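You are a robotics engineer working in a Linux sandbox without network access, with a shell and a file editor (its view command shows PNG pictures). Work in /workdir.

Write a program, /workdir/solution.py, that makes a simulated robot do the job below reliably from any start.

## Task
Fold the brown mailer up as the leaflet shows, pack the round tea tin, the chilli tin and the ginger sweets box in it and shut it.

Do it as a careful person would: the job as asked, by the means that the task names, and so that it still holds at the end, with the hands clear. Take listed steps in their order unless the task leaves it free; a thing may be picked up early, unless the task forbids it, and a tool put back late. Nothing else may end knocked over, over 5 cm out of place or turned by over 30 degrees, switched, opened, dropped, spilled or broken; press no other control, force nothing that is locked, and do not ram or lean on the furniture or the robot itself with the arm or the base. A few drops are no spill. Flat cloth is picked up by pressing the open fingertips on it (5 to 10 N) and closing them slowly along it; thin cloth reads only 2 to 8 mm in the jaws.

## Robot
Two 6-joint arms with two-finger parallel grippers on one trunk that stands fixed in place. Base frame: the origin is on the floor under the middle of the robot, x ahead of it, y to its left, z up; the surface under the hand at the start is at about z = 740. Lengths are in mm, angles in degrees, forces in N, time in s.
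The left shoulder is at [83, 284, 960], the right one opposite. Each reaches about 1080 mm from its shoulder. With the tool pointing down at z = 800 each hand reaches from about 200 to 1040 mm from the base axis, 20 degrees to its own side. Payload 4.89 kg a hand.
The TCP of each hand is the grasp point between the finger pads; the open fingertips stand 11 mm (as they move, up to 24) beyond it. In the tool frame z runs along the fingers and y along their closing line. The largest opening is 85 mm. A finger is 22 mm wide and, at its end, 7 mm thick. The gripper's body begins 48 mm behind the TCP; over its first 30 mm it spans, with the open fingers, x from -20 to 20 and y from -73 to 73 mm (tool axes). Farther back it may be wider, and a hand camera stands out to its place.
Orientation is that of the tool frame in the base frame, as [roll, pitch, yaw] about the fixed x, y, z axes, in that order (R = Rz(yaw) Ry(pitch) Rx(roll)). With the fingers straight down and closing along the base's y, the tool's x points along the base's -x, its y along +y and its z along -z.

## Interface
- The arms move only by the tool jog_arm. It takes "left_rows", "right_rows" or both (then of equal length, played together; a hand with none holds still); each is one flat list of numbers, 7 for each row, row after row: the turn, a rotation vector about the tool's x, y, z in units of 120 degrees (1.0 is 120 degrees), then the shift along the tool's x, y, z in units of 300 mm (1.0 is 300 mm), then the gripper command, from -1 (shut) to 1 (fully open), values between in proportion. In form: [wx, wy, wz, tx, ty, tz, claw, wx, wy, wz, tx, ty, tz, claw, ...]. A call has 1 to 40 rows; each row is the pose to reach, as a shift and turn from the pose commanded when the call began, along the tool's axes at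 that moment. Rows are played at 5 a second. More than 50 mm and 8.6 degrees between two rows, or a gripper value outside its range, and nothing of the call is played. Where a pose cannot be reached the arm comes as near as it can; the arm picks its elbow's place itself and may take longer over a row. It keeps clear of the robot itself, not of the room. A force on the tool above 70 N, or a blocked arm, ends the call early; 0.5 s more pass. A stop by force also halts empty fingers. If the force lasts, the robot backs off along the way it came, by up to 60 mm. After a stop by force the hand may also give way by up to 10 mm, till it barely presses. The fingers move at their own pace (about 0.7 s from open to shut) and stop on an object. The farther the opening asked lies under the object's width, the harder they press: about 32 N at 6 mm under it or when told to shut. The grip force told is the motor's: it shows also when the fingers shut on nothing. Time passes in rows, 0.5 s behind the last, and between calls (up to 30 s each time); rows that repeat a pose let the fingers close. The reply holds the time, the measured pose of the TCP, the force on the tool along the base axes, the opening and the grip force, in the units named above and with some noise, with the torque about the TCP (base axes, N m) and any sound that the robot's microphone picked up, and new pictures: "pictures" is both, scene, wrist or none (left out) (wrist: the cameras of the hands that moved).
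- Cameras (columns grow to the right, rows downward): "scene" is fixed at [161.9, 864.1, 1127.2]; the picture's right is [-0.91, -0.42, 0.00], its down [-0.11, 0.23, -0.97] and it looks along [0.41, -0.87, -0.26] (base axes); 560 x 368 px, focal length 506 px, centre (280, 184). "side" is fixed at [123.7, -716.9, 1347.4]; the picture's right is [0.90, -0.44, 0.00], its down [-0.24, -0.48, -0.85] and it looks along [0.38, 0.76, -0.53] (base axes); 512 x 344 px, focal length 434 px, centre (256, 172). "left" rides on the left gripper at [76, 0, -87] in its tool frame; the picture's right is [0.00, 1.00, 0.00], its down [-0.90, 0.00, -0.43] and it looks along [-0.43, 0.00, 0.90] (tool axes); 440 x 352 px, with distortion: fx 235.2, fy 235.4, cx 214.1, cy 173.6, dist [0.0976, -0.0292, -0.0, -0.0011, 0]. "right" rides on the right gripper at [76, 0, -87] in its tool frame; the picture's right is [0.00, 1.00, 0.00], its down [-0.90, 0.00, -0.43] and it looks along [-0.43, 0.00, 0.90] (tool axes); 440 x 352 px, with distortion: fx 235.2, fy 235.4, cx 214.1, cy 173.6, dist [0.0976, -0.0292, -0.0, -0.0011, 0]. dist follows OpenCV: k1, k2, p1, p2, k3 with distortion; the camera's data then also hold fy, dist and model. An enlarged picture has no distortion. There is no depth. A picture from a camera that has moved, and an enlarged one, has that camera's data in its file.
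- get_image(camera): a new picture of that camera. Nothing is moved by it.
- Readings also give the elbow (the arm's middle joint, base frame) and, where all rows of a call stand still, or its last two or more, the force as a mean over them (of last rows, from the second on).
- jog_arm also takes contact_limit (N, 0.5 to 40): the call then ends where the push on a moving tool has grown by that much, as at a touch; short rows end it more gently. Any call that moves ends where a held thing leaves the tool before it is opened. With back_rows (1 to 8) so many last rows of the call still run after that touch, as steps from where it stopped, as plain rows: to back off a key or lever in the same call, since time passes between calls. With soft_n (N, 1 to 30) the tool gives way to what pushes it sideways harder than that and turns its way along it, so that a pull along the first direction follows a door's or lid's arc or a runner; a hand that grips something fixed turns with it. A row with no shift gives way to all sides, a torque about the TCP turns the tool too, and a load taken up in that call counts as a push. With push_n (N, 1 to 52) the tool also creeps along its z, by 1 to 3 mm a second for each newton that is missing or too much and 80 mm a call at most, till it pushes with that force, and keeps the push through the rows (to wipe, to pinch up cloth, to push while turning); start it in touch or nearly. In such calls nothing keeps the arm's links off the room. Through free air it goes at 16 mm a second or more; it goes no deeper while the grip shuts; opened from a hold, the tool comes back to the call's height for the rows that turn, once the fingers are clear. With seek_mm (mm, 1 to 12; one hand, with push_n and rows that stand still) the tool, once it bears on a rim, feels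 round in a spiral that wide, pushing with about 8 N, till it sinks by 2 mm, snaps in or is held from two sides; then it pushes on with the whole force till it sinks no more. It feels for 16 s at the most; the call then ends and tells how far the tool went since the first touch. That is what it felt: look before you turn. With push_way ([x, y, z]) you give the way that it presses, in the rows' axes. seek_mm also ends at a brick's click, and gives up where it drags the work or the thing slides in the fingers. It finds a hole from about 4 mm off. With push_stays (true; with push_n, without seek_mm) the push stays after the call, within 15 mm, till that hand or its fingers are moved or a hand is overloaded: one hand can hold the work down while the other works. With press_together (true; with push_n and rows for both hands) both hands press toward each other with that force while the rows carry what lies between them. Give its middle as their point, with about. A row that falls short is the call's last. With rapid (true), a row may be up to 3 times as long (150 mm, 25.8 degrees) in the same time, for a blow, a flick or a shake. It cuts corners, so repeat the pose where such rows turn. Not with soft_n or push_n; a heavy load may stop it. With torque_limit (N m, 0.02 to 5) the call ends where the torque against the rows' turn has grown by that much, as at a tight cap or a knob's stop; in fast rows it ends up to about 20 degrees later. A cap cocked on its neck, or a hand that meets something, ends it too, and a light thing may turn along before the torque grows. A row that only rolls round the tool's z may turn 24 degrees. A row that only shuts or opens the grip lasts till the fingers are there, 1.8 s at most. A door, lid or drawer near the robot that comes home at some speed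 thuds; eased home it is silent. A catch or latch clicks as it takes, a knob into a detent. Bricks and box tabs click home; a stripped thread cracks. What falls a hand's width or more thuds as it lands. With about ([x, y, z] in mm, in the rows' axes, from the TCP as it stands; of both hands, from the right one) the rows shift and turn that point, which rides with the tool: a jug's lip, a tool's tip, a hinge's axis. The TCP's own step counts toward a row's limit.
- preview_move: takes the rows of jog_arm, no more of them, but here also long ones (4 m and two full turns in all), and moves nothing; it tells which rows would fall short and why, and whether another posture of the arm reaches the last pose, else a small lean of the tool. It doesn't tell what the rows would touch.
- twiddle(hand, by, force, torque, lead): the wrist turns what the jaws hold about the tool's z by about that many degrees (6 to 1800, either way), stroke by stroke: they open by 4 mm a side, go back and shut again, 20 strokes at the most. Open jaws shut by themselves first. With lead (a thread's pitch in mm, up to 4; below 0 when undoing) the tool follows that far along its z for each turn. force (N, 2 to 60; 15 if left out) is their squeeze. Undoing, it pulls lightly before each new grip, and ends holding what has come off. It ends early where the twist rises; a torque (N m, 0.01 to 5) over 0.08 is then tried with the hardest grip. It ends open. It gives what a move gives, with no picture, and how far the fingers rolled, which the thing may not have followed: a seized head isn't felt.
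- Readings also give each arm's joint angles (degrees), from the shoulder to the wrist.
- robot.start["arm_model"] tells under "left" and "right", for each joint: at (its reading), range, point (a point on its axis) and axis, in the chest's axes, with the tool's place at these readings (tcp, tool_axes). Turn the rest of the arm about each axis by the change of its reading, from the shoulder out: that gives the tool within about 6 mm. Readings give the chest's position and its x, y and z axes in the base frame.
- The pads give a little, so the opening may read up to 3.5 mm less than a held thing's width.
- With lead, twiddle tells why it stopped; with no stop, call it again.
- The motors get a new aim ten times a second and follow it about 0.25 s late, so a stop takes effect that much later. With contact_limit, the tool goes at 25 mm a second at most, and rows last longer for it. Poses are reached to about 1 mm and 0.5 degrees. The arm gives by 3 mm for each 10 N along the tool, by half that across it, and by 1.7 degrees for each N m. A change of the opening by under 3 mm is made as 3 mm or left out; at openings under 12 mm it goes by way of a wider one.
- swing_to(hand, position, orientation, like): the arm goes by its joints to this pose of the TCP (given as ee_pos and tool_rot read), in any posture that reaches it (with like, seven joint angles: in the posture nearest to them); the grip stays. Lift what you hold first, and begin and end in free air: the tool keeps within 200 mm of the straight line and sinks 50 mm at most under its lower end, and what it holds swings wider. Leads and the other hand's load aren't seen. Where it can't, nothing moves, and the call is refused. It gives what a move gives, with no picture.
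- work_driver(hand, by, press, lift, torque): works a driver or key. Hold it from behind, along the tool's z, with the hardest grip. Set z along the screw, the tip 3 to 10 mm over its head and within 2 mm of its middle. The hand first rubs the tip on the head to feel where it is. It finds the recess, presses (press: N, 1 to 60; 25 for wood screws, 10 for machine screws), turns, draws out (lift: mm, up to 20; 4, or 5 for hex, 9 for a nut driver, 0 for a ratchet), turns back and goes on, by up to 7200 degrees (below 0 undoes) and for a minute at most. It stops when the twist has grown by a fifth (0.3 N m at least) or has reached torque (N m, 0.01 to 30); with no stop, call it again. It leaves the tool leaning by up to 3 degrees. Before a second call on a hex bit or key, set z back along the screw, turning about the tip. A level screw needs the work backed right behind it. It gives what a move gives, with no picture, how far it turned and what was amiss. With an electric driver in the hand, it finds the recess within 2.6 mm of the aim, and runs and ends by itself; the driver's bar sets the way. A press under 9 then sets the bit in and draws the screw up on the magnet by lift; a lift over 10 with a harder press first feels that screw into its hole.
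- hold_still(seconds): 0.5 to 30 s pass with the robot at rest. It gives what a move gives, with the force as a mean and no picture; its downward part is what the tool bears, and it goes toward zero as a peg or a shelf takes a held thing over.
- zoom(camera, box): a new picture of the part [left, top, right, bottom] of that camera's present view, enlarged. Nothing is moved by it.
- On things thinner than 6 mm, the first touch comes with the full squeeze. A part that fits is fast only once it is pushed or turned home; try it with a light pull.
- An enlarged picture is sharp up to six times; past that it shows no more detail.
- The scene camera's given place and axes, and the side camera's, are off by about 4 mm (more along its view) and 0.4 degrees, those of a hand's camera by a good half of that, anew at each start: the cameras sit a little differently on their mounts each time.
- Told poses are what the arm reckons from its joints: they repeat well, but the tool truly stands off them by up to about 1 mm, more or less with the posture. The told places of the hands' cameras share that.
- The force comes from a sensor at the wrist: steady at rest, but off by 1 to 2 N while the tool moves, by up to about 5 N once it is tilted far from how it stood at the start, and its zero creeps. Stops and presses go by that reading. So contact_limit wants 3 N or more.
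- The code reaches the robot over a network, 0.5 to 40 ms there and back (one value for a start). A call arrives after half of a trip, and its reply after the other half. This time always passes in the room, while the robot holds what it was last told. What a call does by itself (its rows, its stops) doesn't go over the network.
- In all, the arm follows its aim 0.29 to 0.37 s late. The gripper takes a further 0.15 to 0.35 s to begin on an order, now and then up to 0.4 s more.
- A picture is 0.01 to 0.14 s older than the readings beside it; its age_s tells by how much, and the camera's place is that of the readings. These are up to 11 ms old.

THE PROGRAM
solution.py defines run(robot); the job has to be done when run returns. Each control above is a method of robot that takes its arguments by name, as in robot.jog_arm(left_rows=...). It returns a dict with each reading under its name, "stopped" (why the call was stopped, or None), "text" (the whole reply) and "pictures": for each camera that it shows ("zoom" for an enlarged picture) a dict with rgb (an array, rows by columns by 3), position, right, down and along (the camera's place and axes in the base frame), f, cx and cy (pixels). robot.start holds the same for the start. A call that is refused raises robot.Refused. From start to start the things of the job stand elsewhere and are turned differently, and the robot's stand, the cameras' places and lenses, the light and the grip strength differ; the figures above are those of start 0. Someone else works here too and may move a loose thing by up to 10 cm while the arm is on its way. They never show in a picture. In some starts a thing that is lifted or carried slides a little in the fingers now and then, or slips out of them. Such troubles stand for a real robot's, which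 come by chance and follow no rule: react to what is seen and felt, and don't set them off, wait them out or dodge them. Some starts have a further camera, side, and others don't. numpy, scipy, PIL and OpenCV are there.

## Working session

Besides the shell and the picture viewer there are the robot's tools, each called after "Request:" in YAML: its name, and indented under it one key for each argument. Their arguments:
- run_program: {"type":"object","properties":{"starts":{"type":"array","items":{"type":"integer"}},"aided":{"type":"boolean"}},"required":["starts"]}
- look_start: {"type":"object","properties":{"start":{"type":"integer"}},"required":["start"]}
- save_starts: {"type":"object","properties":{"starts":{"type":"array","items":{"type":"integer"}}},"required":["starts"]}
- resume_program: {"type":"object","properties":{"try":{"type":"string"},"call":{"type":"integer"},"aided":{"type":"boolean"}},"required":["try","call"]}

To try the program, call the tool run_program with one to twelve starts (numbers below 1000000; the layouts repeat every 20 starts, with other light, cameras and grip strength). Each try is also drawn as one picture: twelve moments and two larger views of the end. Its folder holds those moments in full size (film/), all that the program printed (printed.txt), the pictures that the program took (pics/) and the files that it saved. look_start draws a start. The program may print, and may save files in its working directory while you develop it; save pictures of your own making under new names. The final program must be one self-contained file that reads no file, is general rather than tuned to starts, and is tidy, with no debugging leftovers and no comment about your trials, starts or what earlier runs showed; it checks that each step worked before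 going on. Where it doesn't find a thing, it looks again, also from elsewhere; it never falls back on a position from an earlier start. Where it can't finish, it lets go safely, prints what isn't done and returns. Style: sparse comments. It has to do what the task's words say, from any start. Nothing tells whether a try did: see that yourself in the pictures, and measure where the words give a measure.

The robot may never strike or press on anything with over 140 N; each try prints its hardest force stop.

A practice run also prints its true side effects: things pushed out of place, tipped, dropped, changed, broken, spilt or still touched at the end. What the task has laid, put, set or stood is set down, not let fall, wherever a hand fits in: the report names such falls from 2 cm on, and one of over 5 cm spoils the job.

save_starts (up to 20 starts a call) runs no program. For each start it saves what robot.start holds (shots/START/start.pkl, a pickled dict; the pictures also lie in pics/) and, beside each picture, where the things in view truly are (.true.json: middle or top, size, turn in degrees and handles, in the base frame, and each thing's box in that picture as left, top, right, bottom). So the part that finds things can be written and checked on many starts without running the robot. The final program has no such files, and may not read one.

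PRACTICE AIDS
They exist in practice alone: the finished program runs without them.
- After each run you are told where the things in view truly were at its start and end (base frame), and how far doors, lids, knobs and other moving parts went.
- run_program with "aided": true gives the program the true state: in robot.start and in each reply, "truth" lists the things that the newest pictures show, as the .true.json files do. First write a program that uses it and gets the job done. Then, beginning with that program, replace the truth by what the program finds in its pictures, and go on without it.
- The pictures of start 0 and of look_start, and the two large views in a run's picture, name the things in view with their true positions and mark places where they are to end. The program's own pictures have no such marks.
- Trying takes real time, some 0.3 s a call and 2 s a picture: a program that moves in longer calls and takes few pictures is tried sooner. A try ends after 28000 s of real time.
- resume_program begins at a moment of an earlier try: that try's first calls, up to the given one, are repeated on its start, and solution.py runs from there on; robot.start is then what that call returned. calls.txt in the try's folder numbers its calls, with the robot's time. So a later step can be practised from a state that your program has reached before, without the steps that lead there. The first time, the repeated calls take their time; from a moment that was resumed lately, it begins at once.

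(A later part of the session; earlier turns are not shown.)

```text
truly, at the end (base frame, mm): brown mailer middle [483.0, -139.0, 741.0], turned -90.0 degrees; round tea tin middle [504.0, -181.0, 754.0], turned -115.0 degrees; brown mailer inside top [487.0, -139.0, 743.0], turned -90.0 degrees; chilli tin middle [458.0, -182.0, 755.0], turned -84.0 degrees; ginger sweets box middle [483.0, -118.0, 753.0], turned 0.0 degrees; brown mailer left wall top middle [483.0, -54.0, 801.0], turned to 88.0 degrees (shut 90.0, open 0.0); brown mailer right wall top middle [482.0, -224.0, 801.0], turned to 87.5 degrees (shut 90.0, open 0.0); brown mailer left outer wall middle [483.0, -51.0, 771.0], turned to 89.5 degrees (shut 90.0, open 0.0); brown mailer right outer wall middle [482.0, -228.0, 771.0], turned to 89.5 degrees (shut 90.0, open 0.0); brown mailer left front ear middle [452.0, -54.0, 770.0], turned to 89.5 degrees (shut 90.0, open 0.0); brown mailer left lid wing middle [484.0, -64.0, 777.0], turned to 93.7 degrees (shut 90.0, open 0.0); brown mailer left inner wall middle [483.0, -58.0, 772.0], turned to 91.3 degrees (shut 90.0, open 0.0); brown mailer right front ear middle [452.0, -224.0, 770.0], turned to 89.5 degrees (shut 90.0, open 0.0); brown mailer right lid wing middle [483.0, -215.0, 777.0], turned to 93.2 degrees (shut 90.0, open 0.0); brown mailer right inner wall middle [482.0, -221.0, 772.0], turned to 91.8 degrees (shut 90.0, open 0.0); brown mailer left back ear middle [513.0, -54.0, 769.0], turned to 89.5 degrees (shut 90.0, open 0.0)
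truly, parts that move: brown mailer right lid wing turns from 90 (shut) to 0 (open) degrees: 0 at the start, 0 to 159.6 on the way, 93.2 at the end; brown mailer right back ear turns from 90 (shut) to 0 (open) degrees: 0 at the start, -7.3 to 149.8 on the way, 89.7 at the end; brown mailer lid turns from 90 (shut) to 0 (open) degrees: -0 at the start, -2 to 90.8 on the way, 90.8 at the end; brown mailer tuck flap turns from 90 (shut) to 0 (open) degrees: -0 at the start, -0.1 to 109.3 on the way, 88.8 at the end; brown mailer back wall turns from 90 (shut) to 0 (open) degrees: -0 at the start, -0.1 to 144.3 on the way, 91.1 at the end; brown mailer right outer wall turns from 90 (shut) to 0 (open) degrees: -0 at the start, -0.1 to 90.4 on the way, 89.5 at the end; brown mailer right wall top turns from 90 (shut) to 0 (open) degrees: 0 at the start, 0 to 98.4 on the way, 87.5 at the end; brown mailer right inner wall turns from 90 (shut) to 0 (open) degrees: 0 at the start, 0 to 109.3 on the way, 91.8 at the end

start 114: the program ran to its end; ended at 762 s after 284 calls; force stops 0; side effects: none; picture: runs/074_start114/film.png
truly, at the start (base frame, mm): brown mailer middle [385.0, -303.0, 741.0], turned -76.0 degrees; round tea tin middle [401.0, -33.0, 751.0], turned -84.0 degrees; brown mailer inside top [389.0, -302.0, 743.0], turned -76.0 degrees; chilli tin middle [486.0, 104.0, 752.0], turned -35.0 degrees; ginger sweets box middle [550.0, 13.0, 750.0], turned -147.0 degrees; mailer leaflet middle [798.0, -389.0, 873.0], turned -98.0 degrees; brown mailer right lid wing middle [570.0, -358.0, 741.0], turned to 0.0 degrees (shut 90.0, open 0.0); brown mailer right back ear middle [491.0, -388.0, 741.0], turned to 0.0 degrees (shut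 90.0, open 0.0); brown mailer right inner wall middle [430.0, -481.0, 741.0], turned to 0.0 degrees (shut 90.0, open 0.0); brown mailer right wall top middle [422.0, -449.0, 741.0], turned to 0.0 degrees (shut 90.0, open 0.0); brown mailer right outer wall middle [414.0, -418.0, 741.0], turned to -0.0 degrees (shut 90.0, open 0.0); brown mailer left lid wing middle [521.0, -167.0, 741.0], turned to 0.0 degrees (shut 90.0, open 0.0); tea towel middle [494.0, -729.0, 760.0], its own corners [[497.0, -724.0, 741.0], [415.0, -627.0, 744.0], [557.0, -687.0, 741.0], [481.0, -888.0, 741.0]], 27% lying open; brown mailer lid middle [545.0, -262.0, 741.0], turned to -0.0 degrees (shut 90.0, open 0.0); brown mailer tuck flap middle [621.0, -243.0, 741.0], turned to -0.0 degrees (shut 90.0, open 0.0); brown mailer back wall middle [466.0, -283.0, 741.0], turned to -0.0 degrees (shut 90.0, open 0.0)
truly, at the end (base frame, mm): brown mailer middle [482.0, -140.0, 741.0], turned -90.0 degrees; round tea tin middle [504.0, -179.0, 754.0], turned -79.0 degrees; brown mailer inside top [486.0, -140.0, 743.0], turned -90.0 degrees; chilli tin middle [458.0, -181.0, 755.0], turned -32.0 degrees; ginger sweets box middle [481.0, -117.0, 753.0], turned -180.0 degrees; brown mailer left wall top middle [482.0, -54.0, 801.0], turned to 87.9 degrees (shut 90.0, open 0.0); brown mailer right wall top middle [481.0, -225.0, 801.0], turned to 87.1 degrees (shut 90.0, open 0.0); brown mailer left outer wall middle [482.0, -51.0, 771.0], turned to 89.5 degrees (shut 90.0, open 0.0); brown mailer right outer wall middle [481.0, -228.0, 771.0], turned to 89.5 degrees (shut 90.0, open 0.0); brown mailer left front ear middle [451.0, -54.0, 770.0], turned to 89.5 degrees (shut 90.0, open 0.0);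 brown mailer left lid wing middle [482.0, -64.0, 778.0], turned to 94.1 degrees (shut 90.0, open 0.0); brown mailer left inner wall middle [482.0, -58.0, 772.0], turned to 91.4 degrees (shut 90.0, open 0.0); brown mailer right front ear middle [451.0, -225.0, 770.0], turned to 89.5 degrees (shut 90.0, open 0.0); brown mailer right lid wing middle [482.0, -215.0, 778.0], turned to 94.4 degrees (shut 90.0, open 0.0); brown mailer right inner wall middle [481.0, -221.0, 772.0], turned to 92.2 degrees (shut 90.0, open 0.0); brown mailer left back ear middle [511.0, -54.0, 769.0], turned to 89.5 degrees (shut 90.0, open 0.0)
truly, parts that move: brown mailer right lid wing turns from 90 (shut) to 0 (open) degrees: 0 at the start, 0 to 159.2 on the way, 94.4 at the end; brown mailer right back ear turns from 90 (shut) to 0 (open) degrees: 0 at the start, -8.7 to 149.1 on the way, 89.8 at the end; brown mailer right inner wall turns from 90 (shut) to 0 (open) degrees: 0 at the start, -0.1 to 109.5 on the way, 92.2 at the end; brown mailer right wall top turns from 90 (shut) to 0 (open) degrees: 0 at the start, 0 to 98.4 on the way, 87.1 at the end; brown mailer right outer wall turns from 90 (shut) to 0 (open) degrees: -0 at the start, -0.2 to 90.5 on the way, 89.5 at the end; brown mailer left lid wing turns from 90 (shut) to 0 (open) degrees: 0 at the start, 0 to 159.6 on the way, 94.1 at the end; brown mailer lid turns from 90 (shut) to 0 (open) degrees: -0 at the start, -1.9 to 90.4 on the way, 90.4 at the end; brown mailer tuck flap turns from 90 (shut) to 0 (open) degrees: -0 at the start, -0 to 108.1 on the way, 89.1 at the end

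start 117: the program ran to its end; ended at 797 s after 295 calls; force stops 0; side effects: none; picture: runs/074_start117/film.png
truly, at the start (base frame, mm): brown mailer middle [456.0, -196.0, 741.0], turned -85.0 degrees; round tea tin middle [409.0, 78.0, 751.0], turned 160.0 degrees; brown mailer inside top [460.0, -195.0, 743.0], turned -85.0 degrees; chilli tin middle [546.0, 160.0, 752.0], turned -80.0 degrees; ginger sweets box middle [585.0, 35.0, 750.0], turned -95.0 degrees; brown mailer right back ear middle [546.0, -297.0, 741.0], turned to 0.0 degrees (shut 90.0, open 0.0); brown mailer right lid wing middle [629.0, -280.0, 741.0], turned to 0.0 degrees (shut 90.0, open 0.0); brown mailer right wall top middle [468.0, -346.0, 741.0], turned to 0.0 degrees (shut 90.0, open 0.0); brown mailer right outer wall middle [465.0, -313.0, 741.0], turned to -0.0 degrees (shut 90.0, open 0.0); brown mailer right inner wall middle [471.0, -378.0, 741.0], turned to 0.0 degrees (shut 90.0, open 0.0); brown mailer back wall middle [539.0, -189.0, 741.0], turned to -0.0 degrees (shut 90.0, open 0.0); brown mailer lid middle [620.0, -182.0, 741.0], turned to -0.0 degrees (shut 90.0, open 0.0); brown mailer right front ear middle [383.0, -311.0, 741.0], turned to -0.0 degrees (shut 90.0, open 0.0); brown mailer tuck flap middle [698.0, -176.0, 741.0], turned to -0.0 degrees (shut 90.0, open 0.0); brown mailer left inner wall middle [441.0, -13.0, 741.0], turned to 0.0 degrees (shut 90.0, open 0.0); mailer leaflet middle [878.0, -271.0, 873.0], turned -88.0 degrees
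truly, at the end (base frame, mm): brown mailer middle [484.0, -140.0, 741.0], turned -90.0 degrees; round tea tin middle [505.0, -181.0, 754.0], turned 159.0 degrees; brown mailer inside top [488.0, -140.0, 743.0], turned -90.0 degrees; chilli tin middle [458.0, -182.0, 755.0], turned -81.0 degrees; ginger sweets box middle [480.0, -117.0, 753.0], turned 179.0 degrees; brown mailer left wall top middle [484.0, -55.0, 801.0], turned to 86.1 degrees (shut 90.0, open 0.0); brown mailer right wall top middle [484.0, -225.0, 801.0], turned to 85.5 degrees (shut 90.0, open 0.0); brown mailer left outer wall middle [484.0, -51.0, 771.0], turned to 89.5 degrees (shut 90.0, open 0.0); brown mailer right outer wall middle [484.0, -228.0, 771.0], turned to 89.6 degrees (shut 90.0, open 0.0); brown mailer right lid wing middle [484.0, -217.0, 778.0], turned to 90.4 degrees (shut 90.0, open 0.0); brown mailer left lid wing middle [484.0, -63.0, 778.0], turned to 91.2 degrees (shut 90.0, open 0.0); brown mailer left front ear middle [453.0, -55.0, 770.0], turned to 89.5 degrees (shut 90.0, open 0.0); brown mailer right front ear middle [453.0, -225.0, 770.0], turned to 89.5 degrees (shut 90.0, open 0.0); brown mailer right inner wall middle [484.0, -222.0, 772.0], turned to 94.5 degrees (shut 90.0, open 0.0); brown mailer left inner wall middle [484.0, -59.0, 772.0], turned to 93.2 degrees (shut 90.0, open 0.0); brown mailer right back ear middle [514.0, -225.0, 769.0], turned to 89.5 degrees (shut 90.0, open 0.0)
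truly, parts that move: brown mailer right back ear turns from 90 (shut) to 0 (open) degrees: 0 at the start, -7.9 to 148.2 on the way, 89.5 at the end; brown mailer right lid wing turns from 90 (shut) to 0 (open) degrees: 0 at the start, 0 to 153.7 on the way, 90.4 at the end; brown mailer right wall top turns from 90 (shut) to 0 (open) degrees: 0 at the start, 0 to 98.4 on the way, 85.5 at the end; brown mailer right outer wall turns from 90 (shut) to 0 (open) degrees: -0 at the start, -0.1 to 90.4 on the way, 89.6 at the end; brown mailer right inner wall turns from 90 (shut) to 0 (open) degrees: 0 at the start, 0 to 110.8 on the way, 94.5 at the end; brown mailer back wall turns from 90 (shut) to 0 (open) degrees: -0 at the start, -0.1 to 144.5 on the way, 91.1 at the end; brown mailer lid turns from 90 (shut) to 0 (open) degrees: -0 at the start, -2.5 to 90.1 on the way, 90.1 at the end; brown mailer right front ear turns from 90 (shut) to 0 (open) degrees: -0 at the start, -24.8 to 155 on the way, 89.5 at the end

start 118: the program ran to its end; ended at 619 s after 251 calls; force stops 0; side effects: none; picture: runs/074_start118/film.png
truly, at the start (base frame, mm): brown mailer middle [460.0, -147.0, 741.0], turned -88.0 degrees; round tea tin middle [468.0, 153.0, 751.0], turned 128.0 degrees; brown mailer inside top [464.0, -147.0, 743.0], turned -88.0 degrees; chilli tin middle [572.0, 208.0, 752.0], turned 128.0 degrees; ginger sweets box middle [619.0, 106.0, 750.0], turned -68.0 degrees; brown mailer right lid wing middle [629.0, -239.0, 741.0], turned to 0.0 degrees (shut 90.0, open 0.0); brown mailer right back ear middle [546.0, -253.0, 741.0], turned to 0.0 degrees (shut 90.0, open 0.0); brown mailer right wall top middle [465.0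, -298.0, 741.0], turned to 0.0 degrees (shut 90.0, open 0.0); brown mailer right inner wall middle [467.0, -330.0, 741.0], turned to 0.0 degrees (shut 90.0, open 0.0); brown mailer right outer wall middle [464.0, -265.0, 741.0], turned to -0.0 degrees (shut 90.0, open 0.0); mailer leaflet middle [864.0, -226.0, 873.0], turned -85.0 degrees; brown mailer lid middle [625.0, -141.0, 741.0], turned to -0.0 degrees (shut 90.0, open 0.0); brown mailer back wall middle [543.0, -144.0, 741.0], turned to -0.0 degrees (shut 90.0, open 0.0); brown mailer tuck flap middle [703.0, -138.0, 741.0], turned to -0.0 degrees (shut 90.0, open 0.0); pulp cup middle [485.0, 610.0, 778.0], turned 90.0 degrees; feed hopper middle [610.0, 630.0, 762.0], turned 90.0 degrees
truly, at the end (base frame, mm): brown mailer middle [486.0, -147.0, 741.0], turned -88.0 degrees; round tea tin middle [512.0, -186.0, 754.0], turned 133.0 degrees; brown mailer inside top [490.0, -146.0, 743.0], turned -88.0 degrees; chilli tin middle [462.0, -189.0, 755.0], turned 133.0 degrees; ginger sweets box middle [483.0, -124.0, 753.0], turned 3.0 degrees; brown mailer right lid wing middle [545.0, -243.0, 853.0], turned to 0.0 degrees (shut 90.0, open 0.0); tea towel middle [544.0, -579.0, 760.0], its own corners [[547.0, -574.0, 741.0], [465.0, -477.0, 744.0], [607.0, -537.0, 741.0], [531.0, -738.0, 741.0]], 27% lying open; brown mailer right wall top middle [489.0, -232.0, 801.0], turned to 90.2 degrees (shut 90.0, open 0.0); brown mailer tuck flap middle [543.0, -144.0, 931.0], turned to 0.1 degrees (shut 90.0, open 0.0); brown mailer right outer wall middle [489.0, -235.0, 771.0], turned to 89.5 degrees (shut 90.0, open 0.0); brown mailer right front ear middle [459.0, -233.0, 770.0], turned to 89.5 degrees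 (shut 90.0, open 0.0); brown mailer right inner wall middle [489.0, -228.0, 772.0], turned to 89.1 degrees (shut 90.0, open 0.0); brown mailer right back ear middle [520.0, -230.0, 770.0], turned to 89.5 degrees (shut 90.0, open 0.0); brown mailer left lid wing middle [537.0, -46.0, 853.0], turned to 0.4 degrees (shut 90.0, open 0.0); brown mailer lid middle [541.0, -144.0, 853.0], turned to -0.5 degrees (shut 90.0, open 0.0); brown mailer front wall middle [431.0, -149.0, 771.0], turned to 89.3 degrees (shut 90.0, open 0.0)
truly, parts that move: brown mailer right lid wing turns from 90 (shut) to 0 (open) degrees: 0 at the start, 0 to 0.1 on the way, 0 at the end; brown mailer right back ear turns from 90 (shut) to 0 (open) degrees: 0 at the start, -8.9 to 147.5 on the way, 89.5 at the end; brown mailer right wall top turns from 90 (shut) to 0 (open) degrees: 0 at the start, 0 to 98.8 on the way, 90.2 at the end; brown mailer right inner wall turns from 90 (shut) to 0 (open) degrees: 0 at the start, 0 to 108.4 on the way, 89.1 at the end; brown mailer right outer wall turns from 90 (shut) to 0 (open) degrees: -0 at the start, -0.1 to 90.4 on the way, 89.5 at the end; brown mailer lid turns from 90 (shut) to 0 (open) degrees: -0 at the start, -0.6 to 1.7 on the way, -0.5 at the end; brown mailer back wall turns from 90 (shut) to 0 (open) degrees: -0 at the start, -0.1 to 145.2 on the way, 89.3 at the end; brown mailer tuck flap turns from 90 (shut) to 0 (open) degrees: -0 at the start, -0 to 0.1 on the way, 0.1 at the end

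start 119: the program ran to its end; ended at 600 s after 222 calls; force stops 0; side effects: parcel right side is still touched; parcel right inner is still touched; picture: runs/074_start119/film.png
truly, at the start (base frame, mm): brown mailer middle [339.0, -267.0, 741.0], turned -75.0 degrees; round tea tin middle [296.0, 37.0, 751.0], turned 139.0 degrees; brown mailer inside top [343.0, -266.0, 743.0], turned -75.0 degrees; chilli tin middle [455.0, 96.0, 752.0], turned 44.0 degrees; ginger sweets box middle [542.0, 67.0, 750.0], turned -52.0 degrees; mailer leaflet middle [736.0, -298.0, 873.0], turned -103.0 degrees; tea towel middle [444.0, -679.0, 760.0], its own corners [[447.0, -674.0, 741.0], [365.0, -577.0, 744.0], [507.0, -637.0, 741.0], [431.0, -838.0, 741.0]], 27% lying open; brown mailer right lid wing middle [525.0, -317.0, 741.0], turned to 0.0 degrees (shut 90.0, open 0.0); brown mailer right inner wall middle [388.0, -443.0, 741.0], turned to 0.0 degrees (shut 90.0, open 0.0); brown mailer right back ear middle [447.0, -349.0, 741.0], turned to 0.0 degrees (shut 90.0, open 0.0); brown mailer right wall top middle [379.0, -412.0, 741.0], turned to 0.0 degrees (shut 90.0, open 0.0); brown mailer left lid wing middle [473.0, -127.0, 741.0], turned to 0.0 degrees (shut 90.0, open 0.0); brown mailer right outer wall middle [371.0, -380.0, 741.0], turned to -0.0 degrees (shut 90.0, open 0.0); brown mailer left back ear middle [389.0, -140.0, 741.0], turned to 0.0 degrees (shut 90.0, open 0.0); brown mailer lid middle [499.0, -223.0, 741.0], turned to -0.0 degrees (shut 90.0, open 0.0); brown mailer tuck flap middle [574.0, -202.0, 741.0], turned to -0.0 degrees (shut 90.0, open 0.0)
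truly, at the end (base frame, mm): brown mailer middle [464.0, -140.0, 742.0], turned -85.0 degrees; round tea tin middle [298.0, 179.0, 751.0], turned 139.0 degrees; brown mailer inside top [468.0, -140.0, 743.0], turned -85.0 degrees; chilli tin middle [459.0, 180.0, 752.0], turned 44.0 degrees; ginger sweets box middle [620.0, 100.0, 750.0], turned 0.0 degrees; brown mailer right wall top middle [471.0, -225.0, 801.0], turned to 88.2 degrees (shut 90.0, open 0.0); brown mailer right front ear middle [440.0, -227.0, 770.0], turned to 89.5 degrees (shut 90.0, open 0.0); brown mailer right inner wall middle [471.0, -222.0, 772.0], turned to 92.2 degrees (shut 90.0, open 0.0); brown mailer right outer wall middle [471.0, -228.0, 771.0], turned to 89.7 degrees (shut 90.0, open 0.0); brown mailer left lid wing middle [513.0, -37.0, 853.0], turned to 0.5 degrees (shut 90.0, open 0.0); brown mailer right back ear middle [502.0, -222.0, 770.0], turned to 89.5 degrees (shut 90.0, open 0.0); brown mailer left front ear middle [426.0, -56.0, 770.0], turned to 85.0 degrees (shut 90.0, open 0.0); brown mailer left back ear middle [488.0, -52.0, 770.0], turned to 86.9 degrees (shut 90.0, open 0.0); brown mailer front wall middle [409.0, -145.0, 771.0], turned to 88.4 degrees (shut 90.0, open 0.0); brown mailer right lid wing middle [529.0, -234.0, 853.0], turned to 0.0 degrees (shut 90.0, open 0.0); brown mailer lid middle [521.0, -135.0, 853.0], turned to -0.0 degrees (shut 90.0, open 0.0)
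truly, parts that move: brown mailer right lid wing turns from 90 (shut) to 0 (open) degrees: 0 at the start, 0 to 0.1 on the way, 0 at the end; brown mailer right inner wall turns from 90 (shut) to 0 (open) degrees: 0 at the start, 0 to 110 on the way, 92.2 at the end; brown mailer right back ear turns from 90 (shut) to 0 (open) degrees: 0 at the start, -8.4 to 150.2 on the way, 89.5 at the end; brown mailer right wall top turns from 90 (shut) to 0 (open) degrees: 0 at the start, 0 to 98.7 on the way, 88.2 at the end; brown mailer left lid wing turns from 90 (shut) to 0 (open) degrees: 0 at the start, 0 to 0.8 on the way, 0.5 at the end; brown mailer right outer wall turns from 90 (shut) to 0 (open) degrees: -0 at the start, -0.1 to 90.4 on the way, 89.7 at the end; brown mailer left back ear turns from 90 (shut) to 0 (open) degrees: 0 at the start, -20.1 to 146.2 on the way, 86.9 at the end; brown mailer lid turns from 90 (shut) to 0 (open) degrees: -0 at the start, -0 to 1.7 on the way, -0 at the end
```

```bash
cd /workdir; ./S 10
```

```text
== 074_start102: 34 lines, last step -- stand_walls n=28 t=52
    raise Trouble('the front wall could not be lifted')
Trouble: the front wall could not be lifted
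== 074_start104: 126 lines, last step -- end n=297 t=793
[196] carry l -> False | l [190.0 0.5 79.1] F[-0.0 0.4 -0.7] w39
[225] grasp l -> False | l [355.7 9.9 94.0] F[0.2 0.1 -0.9] w63
== 074_start106: 107 lines, last step -- end n=248 t=713
== 074_start107: 123 lines, last step -- pack n=181 t=519
[27] carry l -> False | l [335.4 132.7 77.5] F[0.6 -0.2 -1.1] w32
[209] carry l -> False | l [344.1 41.8 81.6] F[0.6 0.0 0.0] w33
    raise Trouble(f'the {good.name} was not found')
Trouble: the ginger sweets box was not found
== 074_start110: 118 lines, last step -- end n=281 t=769
== 074_start113: 116 lines, last step -- end n=278 t=762
== 074_start114: 119 lines, last step -- end n=284 t=762
== 074_start117: 119 lines, last step -- end n=295 t=797
[34] grasp l -> False | l [277.2 -23.9 93.0] F[-0.3 -0.3 -0.3] w69
== 074_start118: 116 lines, last step -- pack n=186 t=516
[34] grasp l -> False | l [247.4 167.1 90.8] F[0.0 -0.8 0.5] w62
    raise Trouble(f'the {good.name} was not found')
Trouble: the ginger sweets box was not found
== 074_start119: 94 lines, last step -- roll_sides n=129 t=410
    raise Trouble(f'the {hand.name} wall did not click home')
Trouble: the left wall did not click home
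```

```bash
cd /workdir; ls; cat solution.py; wc src/*.py; cat S L M; cat exp_main.py; cat exp.py
```

```text
L
M
S
dev.py
exp.py
exp_main.py
geo.py
h.py
kin.py
lay.py
lib.py
mock.py
mock2.py
model.py
mont.py
old_exp.py
old_stub.py
pics
rect.py
res.pkl
runs
shots
solution.py
src
start0
steps.py
t1.py
t10.py
t2.py
t3.py
t4.py
t5.py
t6.py
t7.py
t8.py
t9.py
tab.py
v
vt.py
def run(robot):
    import glob
    g = {}
    src = ''.join(open(f).read() for f in sorted(glob.glob('/workdir/src/*.py')))
    open('sol.py', 'w').write(src); exec(compile(src, 'sol.py', 'exec'), g)
    for f in ('dev.py', 'exp.py'):
        src = open('/workdir/' + f).read()
        open(f, 'w').write(src)
        exec(compile(src, f, 'exec'), g)
    g['main'](robot)
  227  1047  8665 src/a_core.py
  226  1532 12251 src/b_see.py
  284  1689 12386 src/c_fold.py
   73   427  3367 src/d_goods.py
   88   487  3624 src/e_shut.py
  286  1179 12230 src/f_job.py
 1184  6361 52523 total
#!/bin/bash
# S n [tail] : summary of the last n runs
for d in $(ls -d /workdir/runs/* | tail -$1); do echo "== $(basename $d): $(grep -c . $d/log.txt) lines, last step $(grep -e '^-- ' $d/log.txt | tail -1)"; grep -E "passed its limit|out of reach|-> False|Trouble|Error|Refused|blocked|thud" $d/log.txt | cut -c1-170; done
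#!/bin/bash
if [ -n "$1" ]; then d=$(ls -d /workdir/runs/$1*); else d=$(ls -d /workdir/runs/* | tail -1); fi; echo $d; cat $d/log.txt
#!/bin/bash
# M run cols scale [patterns]
d=$(ls -d /workdir/runs/$1* | tail -1); c=$2; s=$3; shift; shift; shift
if [ $# = 0 ]; then f=$(ls $d/s/*); else f=""; for p in "$@"; do f="$f $(ls $d/s/*$p*)"; done; fi
python3 /workdir/mont.py /workdir/v/m.png $c $s $f
for n in ('push_edge', 'raise_base', 'lay_base', 'slide_to', 'set_walls', 'fold_ear', 'square_walls', 'pry_side', 'roll_side', 'click_side', 'seat_side', 'fold_wing', 'fold_flap', 'tuck_lid'): watch(n)
for n in ('press', 'grasp', 'carry', 'nudge', 'clamp', 'bear_on_wall'): watch(n, False)

for n in ('push_edge', 'raise_base', 'lay_base', 'slide_to', 'set_walls', 'fold_ear', 'square_walls', 'pry_side', 'roll_side', 'click_side', 'seat_side', 'fold_wing', 'fold_flap', 'tuck_lid'): watch(n)
for n in ('press', 'grasp', 'carry', 'nudge', 'clamp', 'bear_on_wall'): watch(n, False)

def main(robot): play(robot)
```

```bash
cd /workdir; cat src/a_core.py src/b_see.py
```

```text
"""Folds the brown mailer, packs the two tins and the sweets box and shuts it.

Motions are written for the right hand in a frame on the work (X right, Y back, Z up from the table).
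The left hand plays them mirrored, so +X is always the moving hand's own side.
"""
import re
from contextlib import suppress

import cv2
import numpy as np
from scipy.ndimage import map_coordinates
from scipy.optimize import least_squares
from scipy.spatial.transform import Rotation

TABLE = 740.0
OWN, BACK, ACROSS, FRONT = 0, 90, 180, 270


class Trouble(Exception):
    """A step did not work."""


def vec(*values):
    return np.array(values, float)


def sind(angle):
    return np.sin(np.radians(angle))


def cosd(angle):
    return np.cos(np.radians(angle))


def unit(angle):
    return vec(cosd(angle), sind(angle))


def spin(axis, angle):
    return Rotation.from_euler(axis, angle, degrees=True).as_matrix()


def wrap(angle, period=360):
    return (angle + period / 2) % period - period / 2


def tool(camera, lean=0, tilt=0):
    """Fingers down with the camera toward one bearing, then the body tilted toward another."""
    return spin('z', lean) @ spin('y', tilt) @ spin('z', camera - lean) @ np.diag([1., -1, -1])


def finger_reach(opening):
    return np.sqrt(57.5 ** 2 - (opening / 2 - 5.5) ** 2) - 33


class Pose:
    def __init__(self, p, R, w):
        self.p, self.R, self.w = np.array(p, float), np.array(R, float), float(w)

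    def moved(self, x=0, y=0, z=0):
        return Pose(self.p + (x, y, z), self.R, self.w)

    def drawn(self, distance):
        return Pose(self.p - distance * self.R[:, 2], self.R, self.w)

    def open(self, opening):
        return Pose(self.p, self.R, opening)

    def tip(self):
        return self.p + finger_reach(self.w) * self.R[:, 2]

    def turn_to(self, other):
        return Rotation.from_matrix(self.R.T @ other.R).as_rotvec(degrees=True)

    def toward(self, other, share):
        turn = Rotation.from_rotvec(self.turn_to(other) * share, degrees=True).as_matrix()
        return Pose(self.p + (other.p - self.p) * share, self.R @ turn, self.w + (other.w - self.w) * share)

    def steps_through(self, poses, step, turn):
        rows = []
        for last, pose in zip([self] + poses, poses):
            span = max(np.linalg.norm(pose.p - last.p) / step, np.linalg.norm(last.turn_to(pose)) / turn)
            count = max(int(np.ceil(span - 1e-6)), 1)
            rows += [last.toward(pose, i / count) for i in range(1, count + 1)]
        return rows


def at(point, R, w=0, x=0, y=0):
    """The pose that puts the spot (x, y) of the fingertips' plane at the point."""
    return Pose(np.array(point, float) - R @ vec(x, y, finger_reach(w)), R, w)


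SHUT_TIP = np.array([(i * x, j * y, z) for x, y, z in ((11, 6.5, 0), (7, 13, -6.5)) for i in (1, -1) for j in (1, -1)])


def poke(point, normal, R):
    """Shut fingers that just touch the plane through the point, their lowest corner at its height."""
    corners = SHUT_TIP @ R.T
    return at(vec(*point) - normal * (corners @ normal).max() - (0, 0, corners[:, 2].min()), R)


class Frame:
    def __init__(self, x, y, yaw, z=TABLE):
        self.origin, self.yaw, self.axes = vec(x, y, z), yaw, spin('z', yaw)

    def world(self, points):
        return np.asarray(points, float) @ self.axes.T + self.origin

    def local(self, points):
        return (np.asarray(points, float) - self.origin) @ self.axes

    def moved(self, x=0, y=0, yaw=0):
        place = self.world((x, y, 0))
        return Frame(place[0], place[1], self.yaw + yaw, place[2])


class Hand:
    def __init__(self, rig, name):
        self.rig, self.name, self.side = rig, name, 1 if name == 'right' else -1
        self.flip, self.swap = np.diag([self.side, 1., 1]), np.diag([1., self.side, 1])
        self.aim = self.measured()

    def read(self, what):
        return self.rig.reply[f'{self.name}_{what}']

    def measured(self):
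        R = Rotation.from_euler('xyz', self.read('tool_rot'), degrees=True).as_matrix()
        return Pose(self.read('ee_pos'), R, np.clip(self.read('opening'), 0, 85))

    def world(self, pose, frame=None):
        frame = frame or self.rig.box
        return Pose(frame.world(self.flip @ pose.p), frame.axes @ self.flip @ pose.R @ self.swap, pose.w)

    def local(self, pose, frame=None):
        frame = frame or self.rig.box
        return Pose(self.flip @ frame.local(pose.p), self.flip @ frame.axes.T @ pose.R @ self.swap, pose.w)

    def now(self, frame=None):
        return self.local(self.aim, frame)

    def real(self, frame=None):
        return self.local(self.measured(), frame)

    def reach(self, point):
        """Level distance from the shoulder's upright axis."""
        return np.linalg.norm(point[:2] - self.rig.shoulders[self.name][:2])

    def force(self):
        return self.flip @ self.rig.box.axes.T @ vec(*self.read('force'))

    def go(self, path, frame=None, step=30, turn=7, **options):
        """Plays the poses in turn; returns the reason of a stop by touch or by a loss, if any."""
        rows, stops = [self.world(pose, frame) for pose in (path if isinstance(path, list) else [path])], []
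        while rows:
            rows = self.aim.steps_through(rows, step, turn)
            played, why = self.play(rows[:40], **options)
            stops += [why] if why else []
            if stops.count('force') > 1 or len(stops) > 6:
                raise Trouble(f'the {self.name} hand is blocked')
            rows = [] if why == 'touch' else rows[played:]
        return next((why for why in ('touch', 'loss') if why in stops), None)

    def travel(self, pose, frame=None):
        """Up, across and down."""
        now = self.now(frame)
        top = max(now.p[2], pose.p[2])
        self.go([now.moved(z=top - now.p[2]), pose.moved(z=top - pose.p[2]), pose, pose], frame, step=45, turn=8)

    def play(self, poses, **options):
        """One call. Returns the count of rows done and why it stopped; the other hand gets its hold back."""
        rows = [np.r_[self.aim.turn_to(q) / 120, self.aim.R.T @ (q.p - self.aim.p) / 300, np.clip(q.w / 42.5 - 1, -1, 1)]
                for q in poses]
        text = self.rig.call('jog_arm', **{self.name + '_rows': np.ravel(rows).tolist()}, **options)['text']
        self.aim, stopped = poses[-1], self.rig.reply['stopped']
        if not stopped and 'out of reach' not in text:
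            if np.linalg.norm(self.read('force')) > 45:
                raise Trouble(f'the {self.name} hand met something hard')
            return len(poses), None
        other = self.rig.other(self)
        held = other.aim
        for hand in (self, other) if stopped else (self,):
            hand.aim = hand.measured().open(hand.aim.w)
        if 'contact_limit' in options and 'as was asked' in text:
            why = 'touch'
        elif 'held thing left' in text:
            why = 'loss'
        elif 'passed its limit' in text:
            why = 'force' if f'({self.name} hand)' in text else 'jolt'
        else:
            raise Trouble(f'the {self.name} arm was stopped: {stopped or "out of reach"}')
        if np.linalg.norm(held.p - other.aim.p) > 2:
            other.go([other.local(held)] * 2, step=8)
        row = re.search(r'in row (\d+)', text)
        done = max(int(row.group(1)) - 1, 0) if row else 0
        self.aim = self.aim.open(poses[min(done, len(poses) - 1)].w)
        return done, why

    def feel(self, start, way, least=3.0, steps=8):
        """Steps on from the start until something resists; returns how far off it lay, or None."""
        self.go([start] * 3, step=8)
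        free = self.force()
        for i in range(1, steps + 1):
            self.go([start.moved(*(way * 2 * i))] * 3)
            push = (free - self.force()) @ way
            if push > least:
                return (self.real().p - start.p) @ way - push / 25
        return None


class Rig:
    def __init__(self, robot):
        self.robot, self.reply = robot, robot.start
        self.shoulders = {name: vec(*robot.start['arm_model'][name]['point'][0]) for name in ('left', 'right')}
        self.box = Frame(400, -180, -90)
        self.left, self.right = Hand(self, 'left'), Hand(self, 'right')
        self.clicks = 0

    def other(self, hand):
        return self.left if hand is self.right else self.right

    def call(self, control, **arguments):
        self.reply = getattr(self.robot, control)(**arguments)
        self.clicks += sum(line.count('click') for line in self.reply['text'].splitlines() if line.startswith('heard'))
        return self.reply

    def wait(self, seconds):
        self.call('hold_still', seconds=seconds)


# Right half of the blank. Panel: parent, a point of its crease, the crease's axis, outline.
EAR = [(85, 57), (134.7, 57), (134.7, 94.7), (110, 108.7), (85, 110.7)]
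PANELS = {
    'base': (None, (0, 0), (1, 0), [(0, -54), (88, -54), (88, 54), (0, 54)]),
    'front': ('base', (0, -54), (-1, 0), [(0, -54), (85, -54), (85, -112.7), (10.5, -112.7), (7, -105), (0, -102)]),
    'back': ('base', (0, 54), (1, 0), [(0, 54), (85, 54), (85, 113), (0, 113)]),
    'front_ear': ('front', (85, 0), (0, -1), [(x, -y) for x, y in EAR]),
    'back_ear': ('back', (85, 0), (0, -1), EAR),
    'outer': ('base', (88, 0), (0, -1), [(88, -55.3), (147.3, -55.3), (147.3, 55.3), (88, 55.3)]),
    'top': ('outer', (147.3, 0), (0, -1), [(147.3, -52), (154, -52), (154, 52), (147.3, 52)]),
    'inner': ('top', (154, 0), (0, -1), [(154, -51), (211, -48.3), (211, 48.3), (154, 51)]),
    'lid': ('back', (0, 113), (1, 0), [(0, 113), (77, 113), (77, 217.3), (0, 217.3)]),
    'wing': ('lid', (77, 0), (0, -1), [(77, 116), (105, 130), (126.7, 160), (126.7, 193.5), (77, 210.5)]),
    'flap': ('lid', (0, 217.3), (1, 0), [(0, 217.3), (72.3, 217.3), (72.3, 255), (60, 270), (0, 270)]),
}
FLAT = {}
WALLS = dict(front=84, back=85)
TRAY = dict(front=90, back=90, front_ear=90, back_ear=90, outer=90, top=90, inner=90)
AJAR = dict(TRAY, lid=52, wing=90, flap=46)
SHUT = dict(TRAY, lid=90, wing=90, flap=90)


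def panels(folds):
    placed, shapes = {None: (np.eye(3), np.zeros(3))}, {}
    for name, (parent, point, axis, outline) in PANELS.items():
        R0, t0 = placed[parent]
        R, point = Rotation.from_rotvec(vec(*axis, 0) * folds.get(name, 0), degrees=True).as_matrix(), vec(*point, 1.5)
        R, t = placed[name] = R0 @ R, t0 + R0 @ (point - R @ point)
        half = np.c_[outline, np.full(len(outline), 1.5)] @ R.T + t
        shapes[name, 1], shapes[name, -1] = half, half * (-1, 1, 1)
    return shapes


def edge_points(polygons, spacing=4):
    return np.vstack([np.linspace(a, b, int(np.linalg.norm(b - a) / spacing) + 1, endpoint=False)
                      for polygon in polygons for a, b in zip(polygon, np.roll(polygon, -1, 0))])


def distance_to(mask):
    return cv2.distanceTransform((~mask).astype(np.uint8), cv2.DIST_L2, cv2.DIST_MASK_PRECISE)


def grown(mask, size):
    return cv2.dilate(mask.astype(np.uint8), np.ones((size, size), np.uint8)) > 0


class View:
    """A picture with its pixels sorted into table, card and the goods' colours."""
    FINE = 2

    def __init__(self, camera, picture):
        self.camera, self.picture = camera, picture
        self.axes = np.array([picture[k] for k in ('right', 'down', 'along')], float)
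        rgb = cv2.GaussianBlur(np.float32(picture['rgb']), (0, 0), 0.7)
        rgb = cv2.resize(rgb, None, fx=self.FINE, fy=self.FINE, interpolation=cv2.INTER_LINEAR) + 1
        self.size = rgb.shape[:2]
        glare, self.bright = rgb[..., 0] > 248, rgb[..., 0] > 205
        green = (rgb[..., 1] > 1.06 * rgb[..., 0]) & (rgb[..., 1] > 1.04 * rgb[..., 2]) & (rgb[..., 1] > 60) & (rgb[..., 1] < 245)
        if green.mean() > 0.02:
            cast = np.median(rgb[green], 0) / (120, 145, 127)
            rgb = np.float32(rgb * cast[1] / cast)
        r, g, b = cv2.split(rgb)
        hue, saturation, value = cv2.split(cv2.cvtColor(rgb, cv2.COLOR_RGB2HSV))
        lit, warm = value > 45, (r - b) / (r + b) > np.where(glare, 0.035, 0.085)
        self.table = lit & ~warm & (hue > 45) & (hue < 175) & (saturation > 0.07)
        self.card = lit & warm & (hue > 17) & (hue < 110)
        self.colours = {
            'blue': lit & (hue > 200) & (hue < 255) & (saturation > 0.25),
            'red': lit & ((hue < 14) | (hue > 340)) & (saturation > 0.3),
            'yellow': lit & (hue > 40) & (hue < 80) & (g - b > 0.3 * g),
        }
        self.to_card, self.to_table = distance_to(self.card) / self.FINE, distance_to(self.table) / self.FINE

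    def project(self, points, fix):
        """Pixels of the fine picture; fix is the camera's shift and turn on its mount."""
        seen = ((points - self.picture['position']) @ self.axes.T - fix[:3]) @ Rotation.from_rotvec(fix[3:], degrees=True).as_matrix()
        x, y = np.clip(seen[:, :2] / np.maximum(seen[:, 2:], 1), -1.4, 1.4).T
        dist = self.picture.get('dist')
        k1, k2, p1, p2, k3 = np.zeros(5) if dist is None else dist
        r2 = x * x + y * y
        scale = 1 + k1 * r2 + k2 * np.minimum(r2, 1.7) ** 2 + k3 * r2 ** 3
        x, y = x * scale + 2 * p1 * x * y + p2 * (r2 + 2 * x * x), y * scale + p1 * (r2 + 2 * y * y) + 2 * p2 * x * y
        f = self.picture['f']
        return np.c_[f * x + self.picture['cx'], self.picture.get('fy', f) * y + self.picture['cy']] * self.FINE - 0.5

    def inside(self, pixels, margin=3):
        return ((pixels > margin) & (pixels < vec(*self.size[::-1]) - 1 - margin)).all(1)

    def sample(self, image, pixels, order=1):
        return map_coordinates(image, pixels.T[::-1], order=order, mode='nearest')

    def blobs(self, colour):
        """Outlines of patches of the colour, and of things on the table that show it in part, as under gloss."""
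        for mask in (self.colours[colour], self.colours[colour] | self.bright, ~self.table):
            mask = cv2.morphologyEx(np.uint8(mask), cv2.MORPH_OPEN, np.ones((5, 5), np.uint8))
            mask = cv2.morphologyEx(mask, cv2.MORPH_CLOSE, np.ones((7, 7), np.uint8))
            for contour in cv2.findContours(mask, cv2.RETR_LIST, cv2.CHAIN_APPROX_NONE)[0]:
                x, y, width, height = cv2.boundingRect(contour)
                if width > 15 and self.colours[colour][y:y + height, x:x + width].mean() > 0.15:
                    yield contour

    def drawn(self, polygons, fix):
        mask = np.zeros(self.size, np.uint8)
        for polygon in polygons:
            pixels = np.int32(self.project(edge_points([polygon], 20), fix) * 16)
            cv2.fillPoly(mask, [pixels], 1, shift=4)
        return mask > 0


class Plan:
    """The table from above, pieced together from several views."""
    CELL, CORNER, SHAPE = 4.0, vec(60, -800), (230, 350)

    def __init__(self, views, fixes):
        cells = self.CORNER + self.CELL * np.indices(self.SHAPE).reshape(2, -1).T
        points = np.c_[cells, np.full(len(cells), TABLE)]
        self.card, self.table = np.zeros((2, *self.SHAPE), np.float32)
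        for view in views:
            pixels = view.project(points, fixes[view.camera])
            weight = view.inside(pixels) * (1 if view.camera in ('left', 'right') else 0.3)
            self.card += (view.sample(view.card, pixels, 0) * weight).reshape(self.SHAPE)
            self.table += (view.sample(view.table, pixels, 0) * weight).reshape(self.SHAPE)

    def cell(self, point):
        return tuple(np.clip(np.round((point[:2] - self.CORNER) / self.CELL), 0, np.array(self.SHAPE) - 1).astype(int).tolist())

    def find_blank(self):
        votes = np.pad(np.float32(np.sign(self.card - self.table)), 80)
        best = (0, None)
        for yaw in range(-180, 180, 4):
            shape = np.zeros((161, 161), np.uint8)
            for polygon in panels(FLAT).values():
                cv2.fillPoly(shape, [np.int32((polygon @ spin('z', yaw).T)[:, 1::-1] / self.CELL * 16 + 80 * 16)], 1, shift=4)
            template = np.float32(2.0 * shape - grown(shape, 11))
            score = cv2.matchTemplate(votes, template, cv2.TM_CCORR) / np.abs(template).sum()
            if score.max() > best[0]:
                place = self.CORNER + self.CELL * vec(*np.unravel_index(score.argmax(), score.shape))
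                best = (score.max(), Frame(*place, yaw))
        return best[1] if best[0] > 0.45 else None


def fit_mailer(views, fixes, folds, frame, calibrate=False):
    """Lays the mailer's outline on the border between card and table. Returns the frame and the share that agrees."""
    shapes = panels(folds)
    loose = ('lid', 'wing', 'flap', 'front_ear', 'back_ear') * (folds in (WALLS, TRAY)) + ('front', 'back') * (folds == WALLS)
    points = edge_points([polygon for (name, _), polygon in shapes.items() if name not in loose])
    cameras = sorted({view.camera for view in views}) if calibrate else []
    spread = np.r_[1e3, 1e3, 1e3, 1.0, np.tile([2, 2, 2, 0.2, 0.2, 0.2], len(cameras))]
    state = np.zeros(len(spread))

    def unpack(state):
        found = dict(fixes, **{camera: state[4 + 6 * i:10 + 6 * i] for i, camera in enumerate(cameras)})
        return frame.moved(*state[:3]), found

    def gaps(state):
        place, found = unpack(state)
        return np.concatenate([view.sample(border, view.project(place.world(rim), found[view.camera])) - state[3]
                               for view, border, rim in zip(views, borders, rims)])

    borders = [view.to_card - view.to_table for view in views]
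    for scale in (8, 3, 1, 0.5):
        place, found = unpack(state)
        rims = []
        for view in views:
            fix = found[view.camera]
            pixels = view.project(place.world(points), fix)
            depth = view.sample(distance_to(~view.drawn([place.world(p) for p in shapes.values()], fix)), pixels)
            clear = np.minimum(view.sample(view.to_card, pixels), view.sample(view.to_table, pixels)) < 1
            rims.append(points[view.inside(pixels, 8) & (depth < 2.2) & clear])
        if sum(map(len, rims)) < 25:
            return frame, 0.0

        def residuals(state):
            gap = gaps(state) / scale
            return np.r_[np.sign(gap) * np.sqrt(np.log1p(gap ** 2)) * min(1, scale), state / spread]

        state = least_squares(lambda s: residuals(s - 100), state + 100, diff_step=1e-3, x_scale=np.minimum(spread, 1), max_nfev=25).x - 100
    place, found = unpack(state)
    share = np.mean(np.abs(gaps(state)) < 1.5)
    if calibrate and share > 0.6:
        fixes.update(found)
    return place, share


class Good:
    def __init__(self, name, colour, length, width, height, slant):
        self.name, self.colour, self.slant = name, colour, slant
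        self.length, self.width, self.height, self.round = length, width, height, length == width
        ring = unit(np.arange(0, 360, 10)).T * width / 2 if self.round else vec((1, 1), (1, -1), (-1, -1), (-1, 1)) * (width, length) / 2
        self.corners = np.vstack([np.c_[ring, np.full(len(ring), z)] for z in (0.5, height - 0.5)])
        self.radius, self.frame = np.linalg.norm(ring, axis=1).max(), None

    def outline(self):
        return self.frame.world(edge_points(np.split(self.corners, 2)))

    def distance(self, points):
        """From its outline on the table."""
        offset = np.abs(self.frame.local(points)[:, :2])
        if self.round:
            return np.linalg.norm(offset, axis=1) - self.radius
        return np.linalg.norm(np.maximum(offset - (self.width / 2, self.length / 2), 0), axis=1)

    def find(self, view, fix):
        """The best fitting blob of its colour as (misfit in mm, frame), or None. A box's long side is the frame's Y."""
        ways, found = unit(np.arange(0, 360, 15)), []
        for contour in view.blobs(self.colour):
            pixels = np.float64(contour[:, 0])
            if not view.inside(pixels).all():
                continue
            ray = vec(*((pixels.mean(0) / view.FINE - (view.picture['cx'], view.picture['cy'])) / view.picture['f']), 1) @ view.axes
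            depth = (TABLE + self.height / 2 - view.picture['position'][2]) / ray[2]
            per_pixel = depth / view.picture['f'] / view.FINE
            if depth < 0 or not 0.5 < cv2.contourArea(contour) * per_pixel ** 2 / (np.pi * self.radius * self.width / 2) < 3:
                continue
            x, y, _ = view.picture['position'] + depth * ray

            def gaps(s):
                outline = view.project(Frame(*s[:3]).world(self.corners), fix)
                return ((outline @ ways).max(0) - (pixels @ ways).max(0)) * per_pixel + s[3]

            for yaw in (-90,) if self.round else (-150, -90, -30):
                fit = least_squares(lambda s: np.r_[gaps(s), s[3], 1e-3 * (s[2] - yaw)], (x, y, yaw, 0), loss='soft_l1')
                found.append((np.abs(gaps(fit.x)).mean(), Frame(*fit.x[:2], wrap(fit.x[2] + 90, 180) - 90)))
        return min(found, key=lambda item: item[0], default=None)
```

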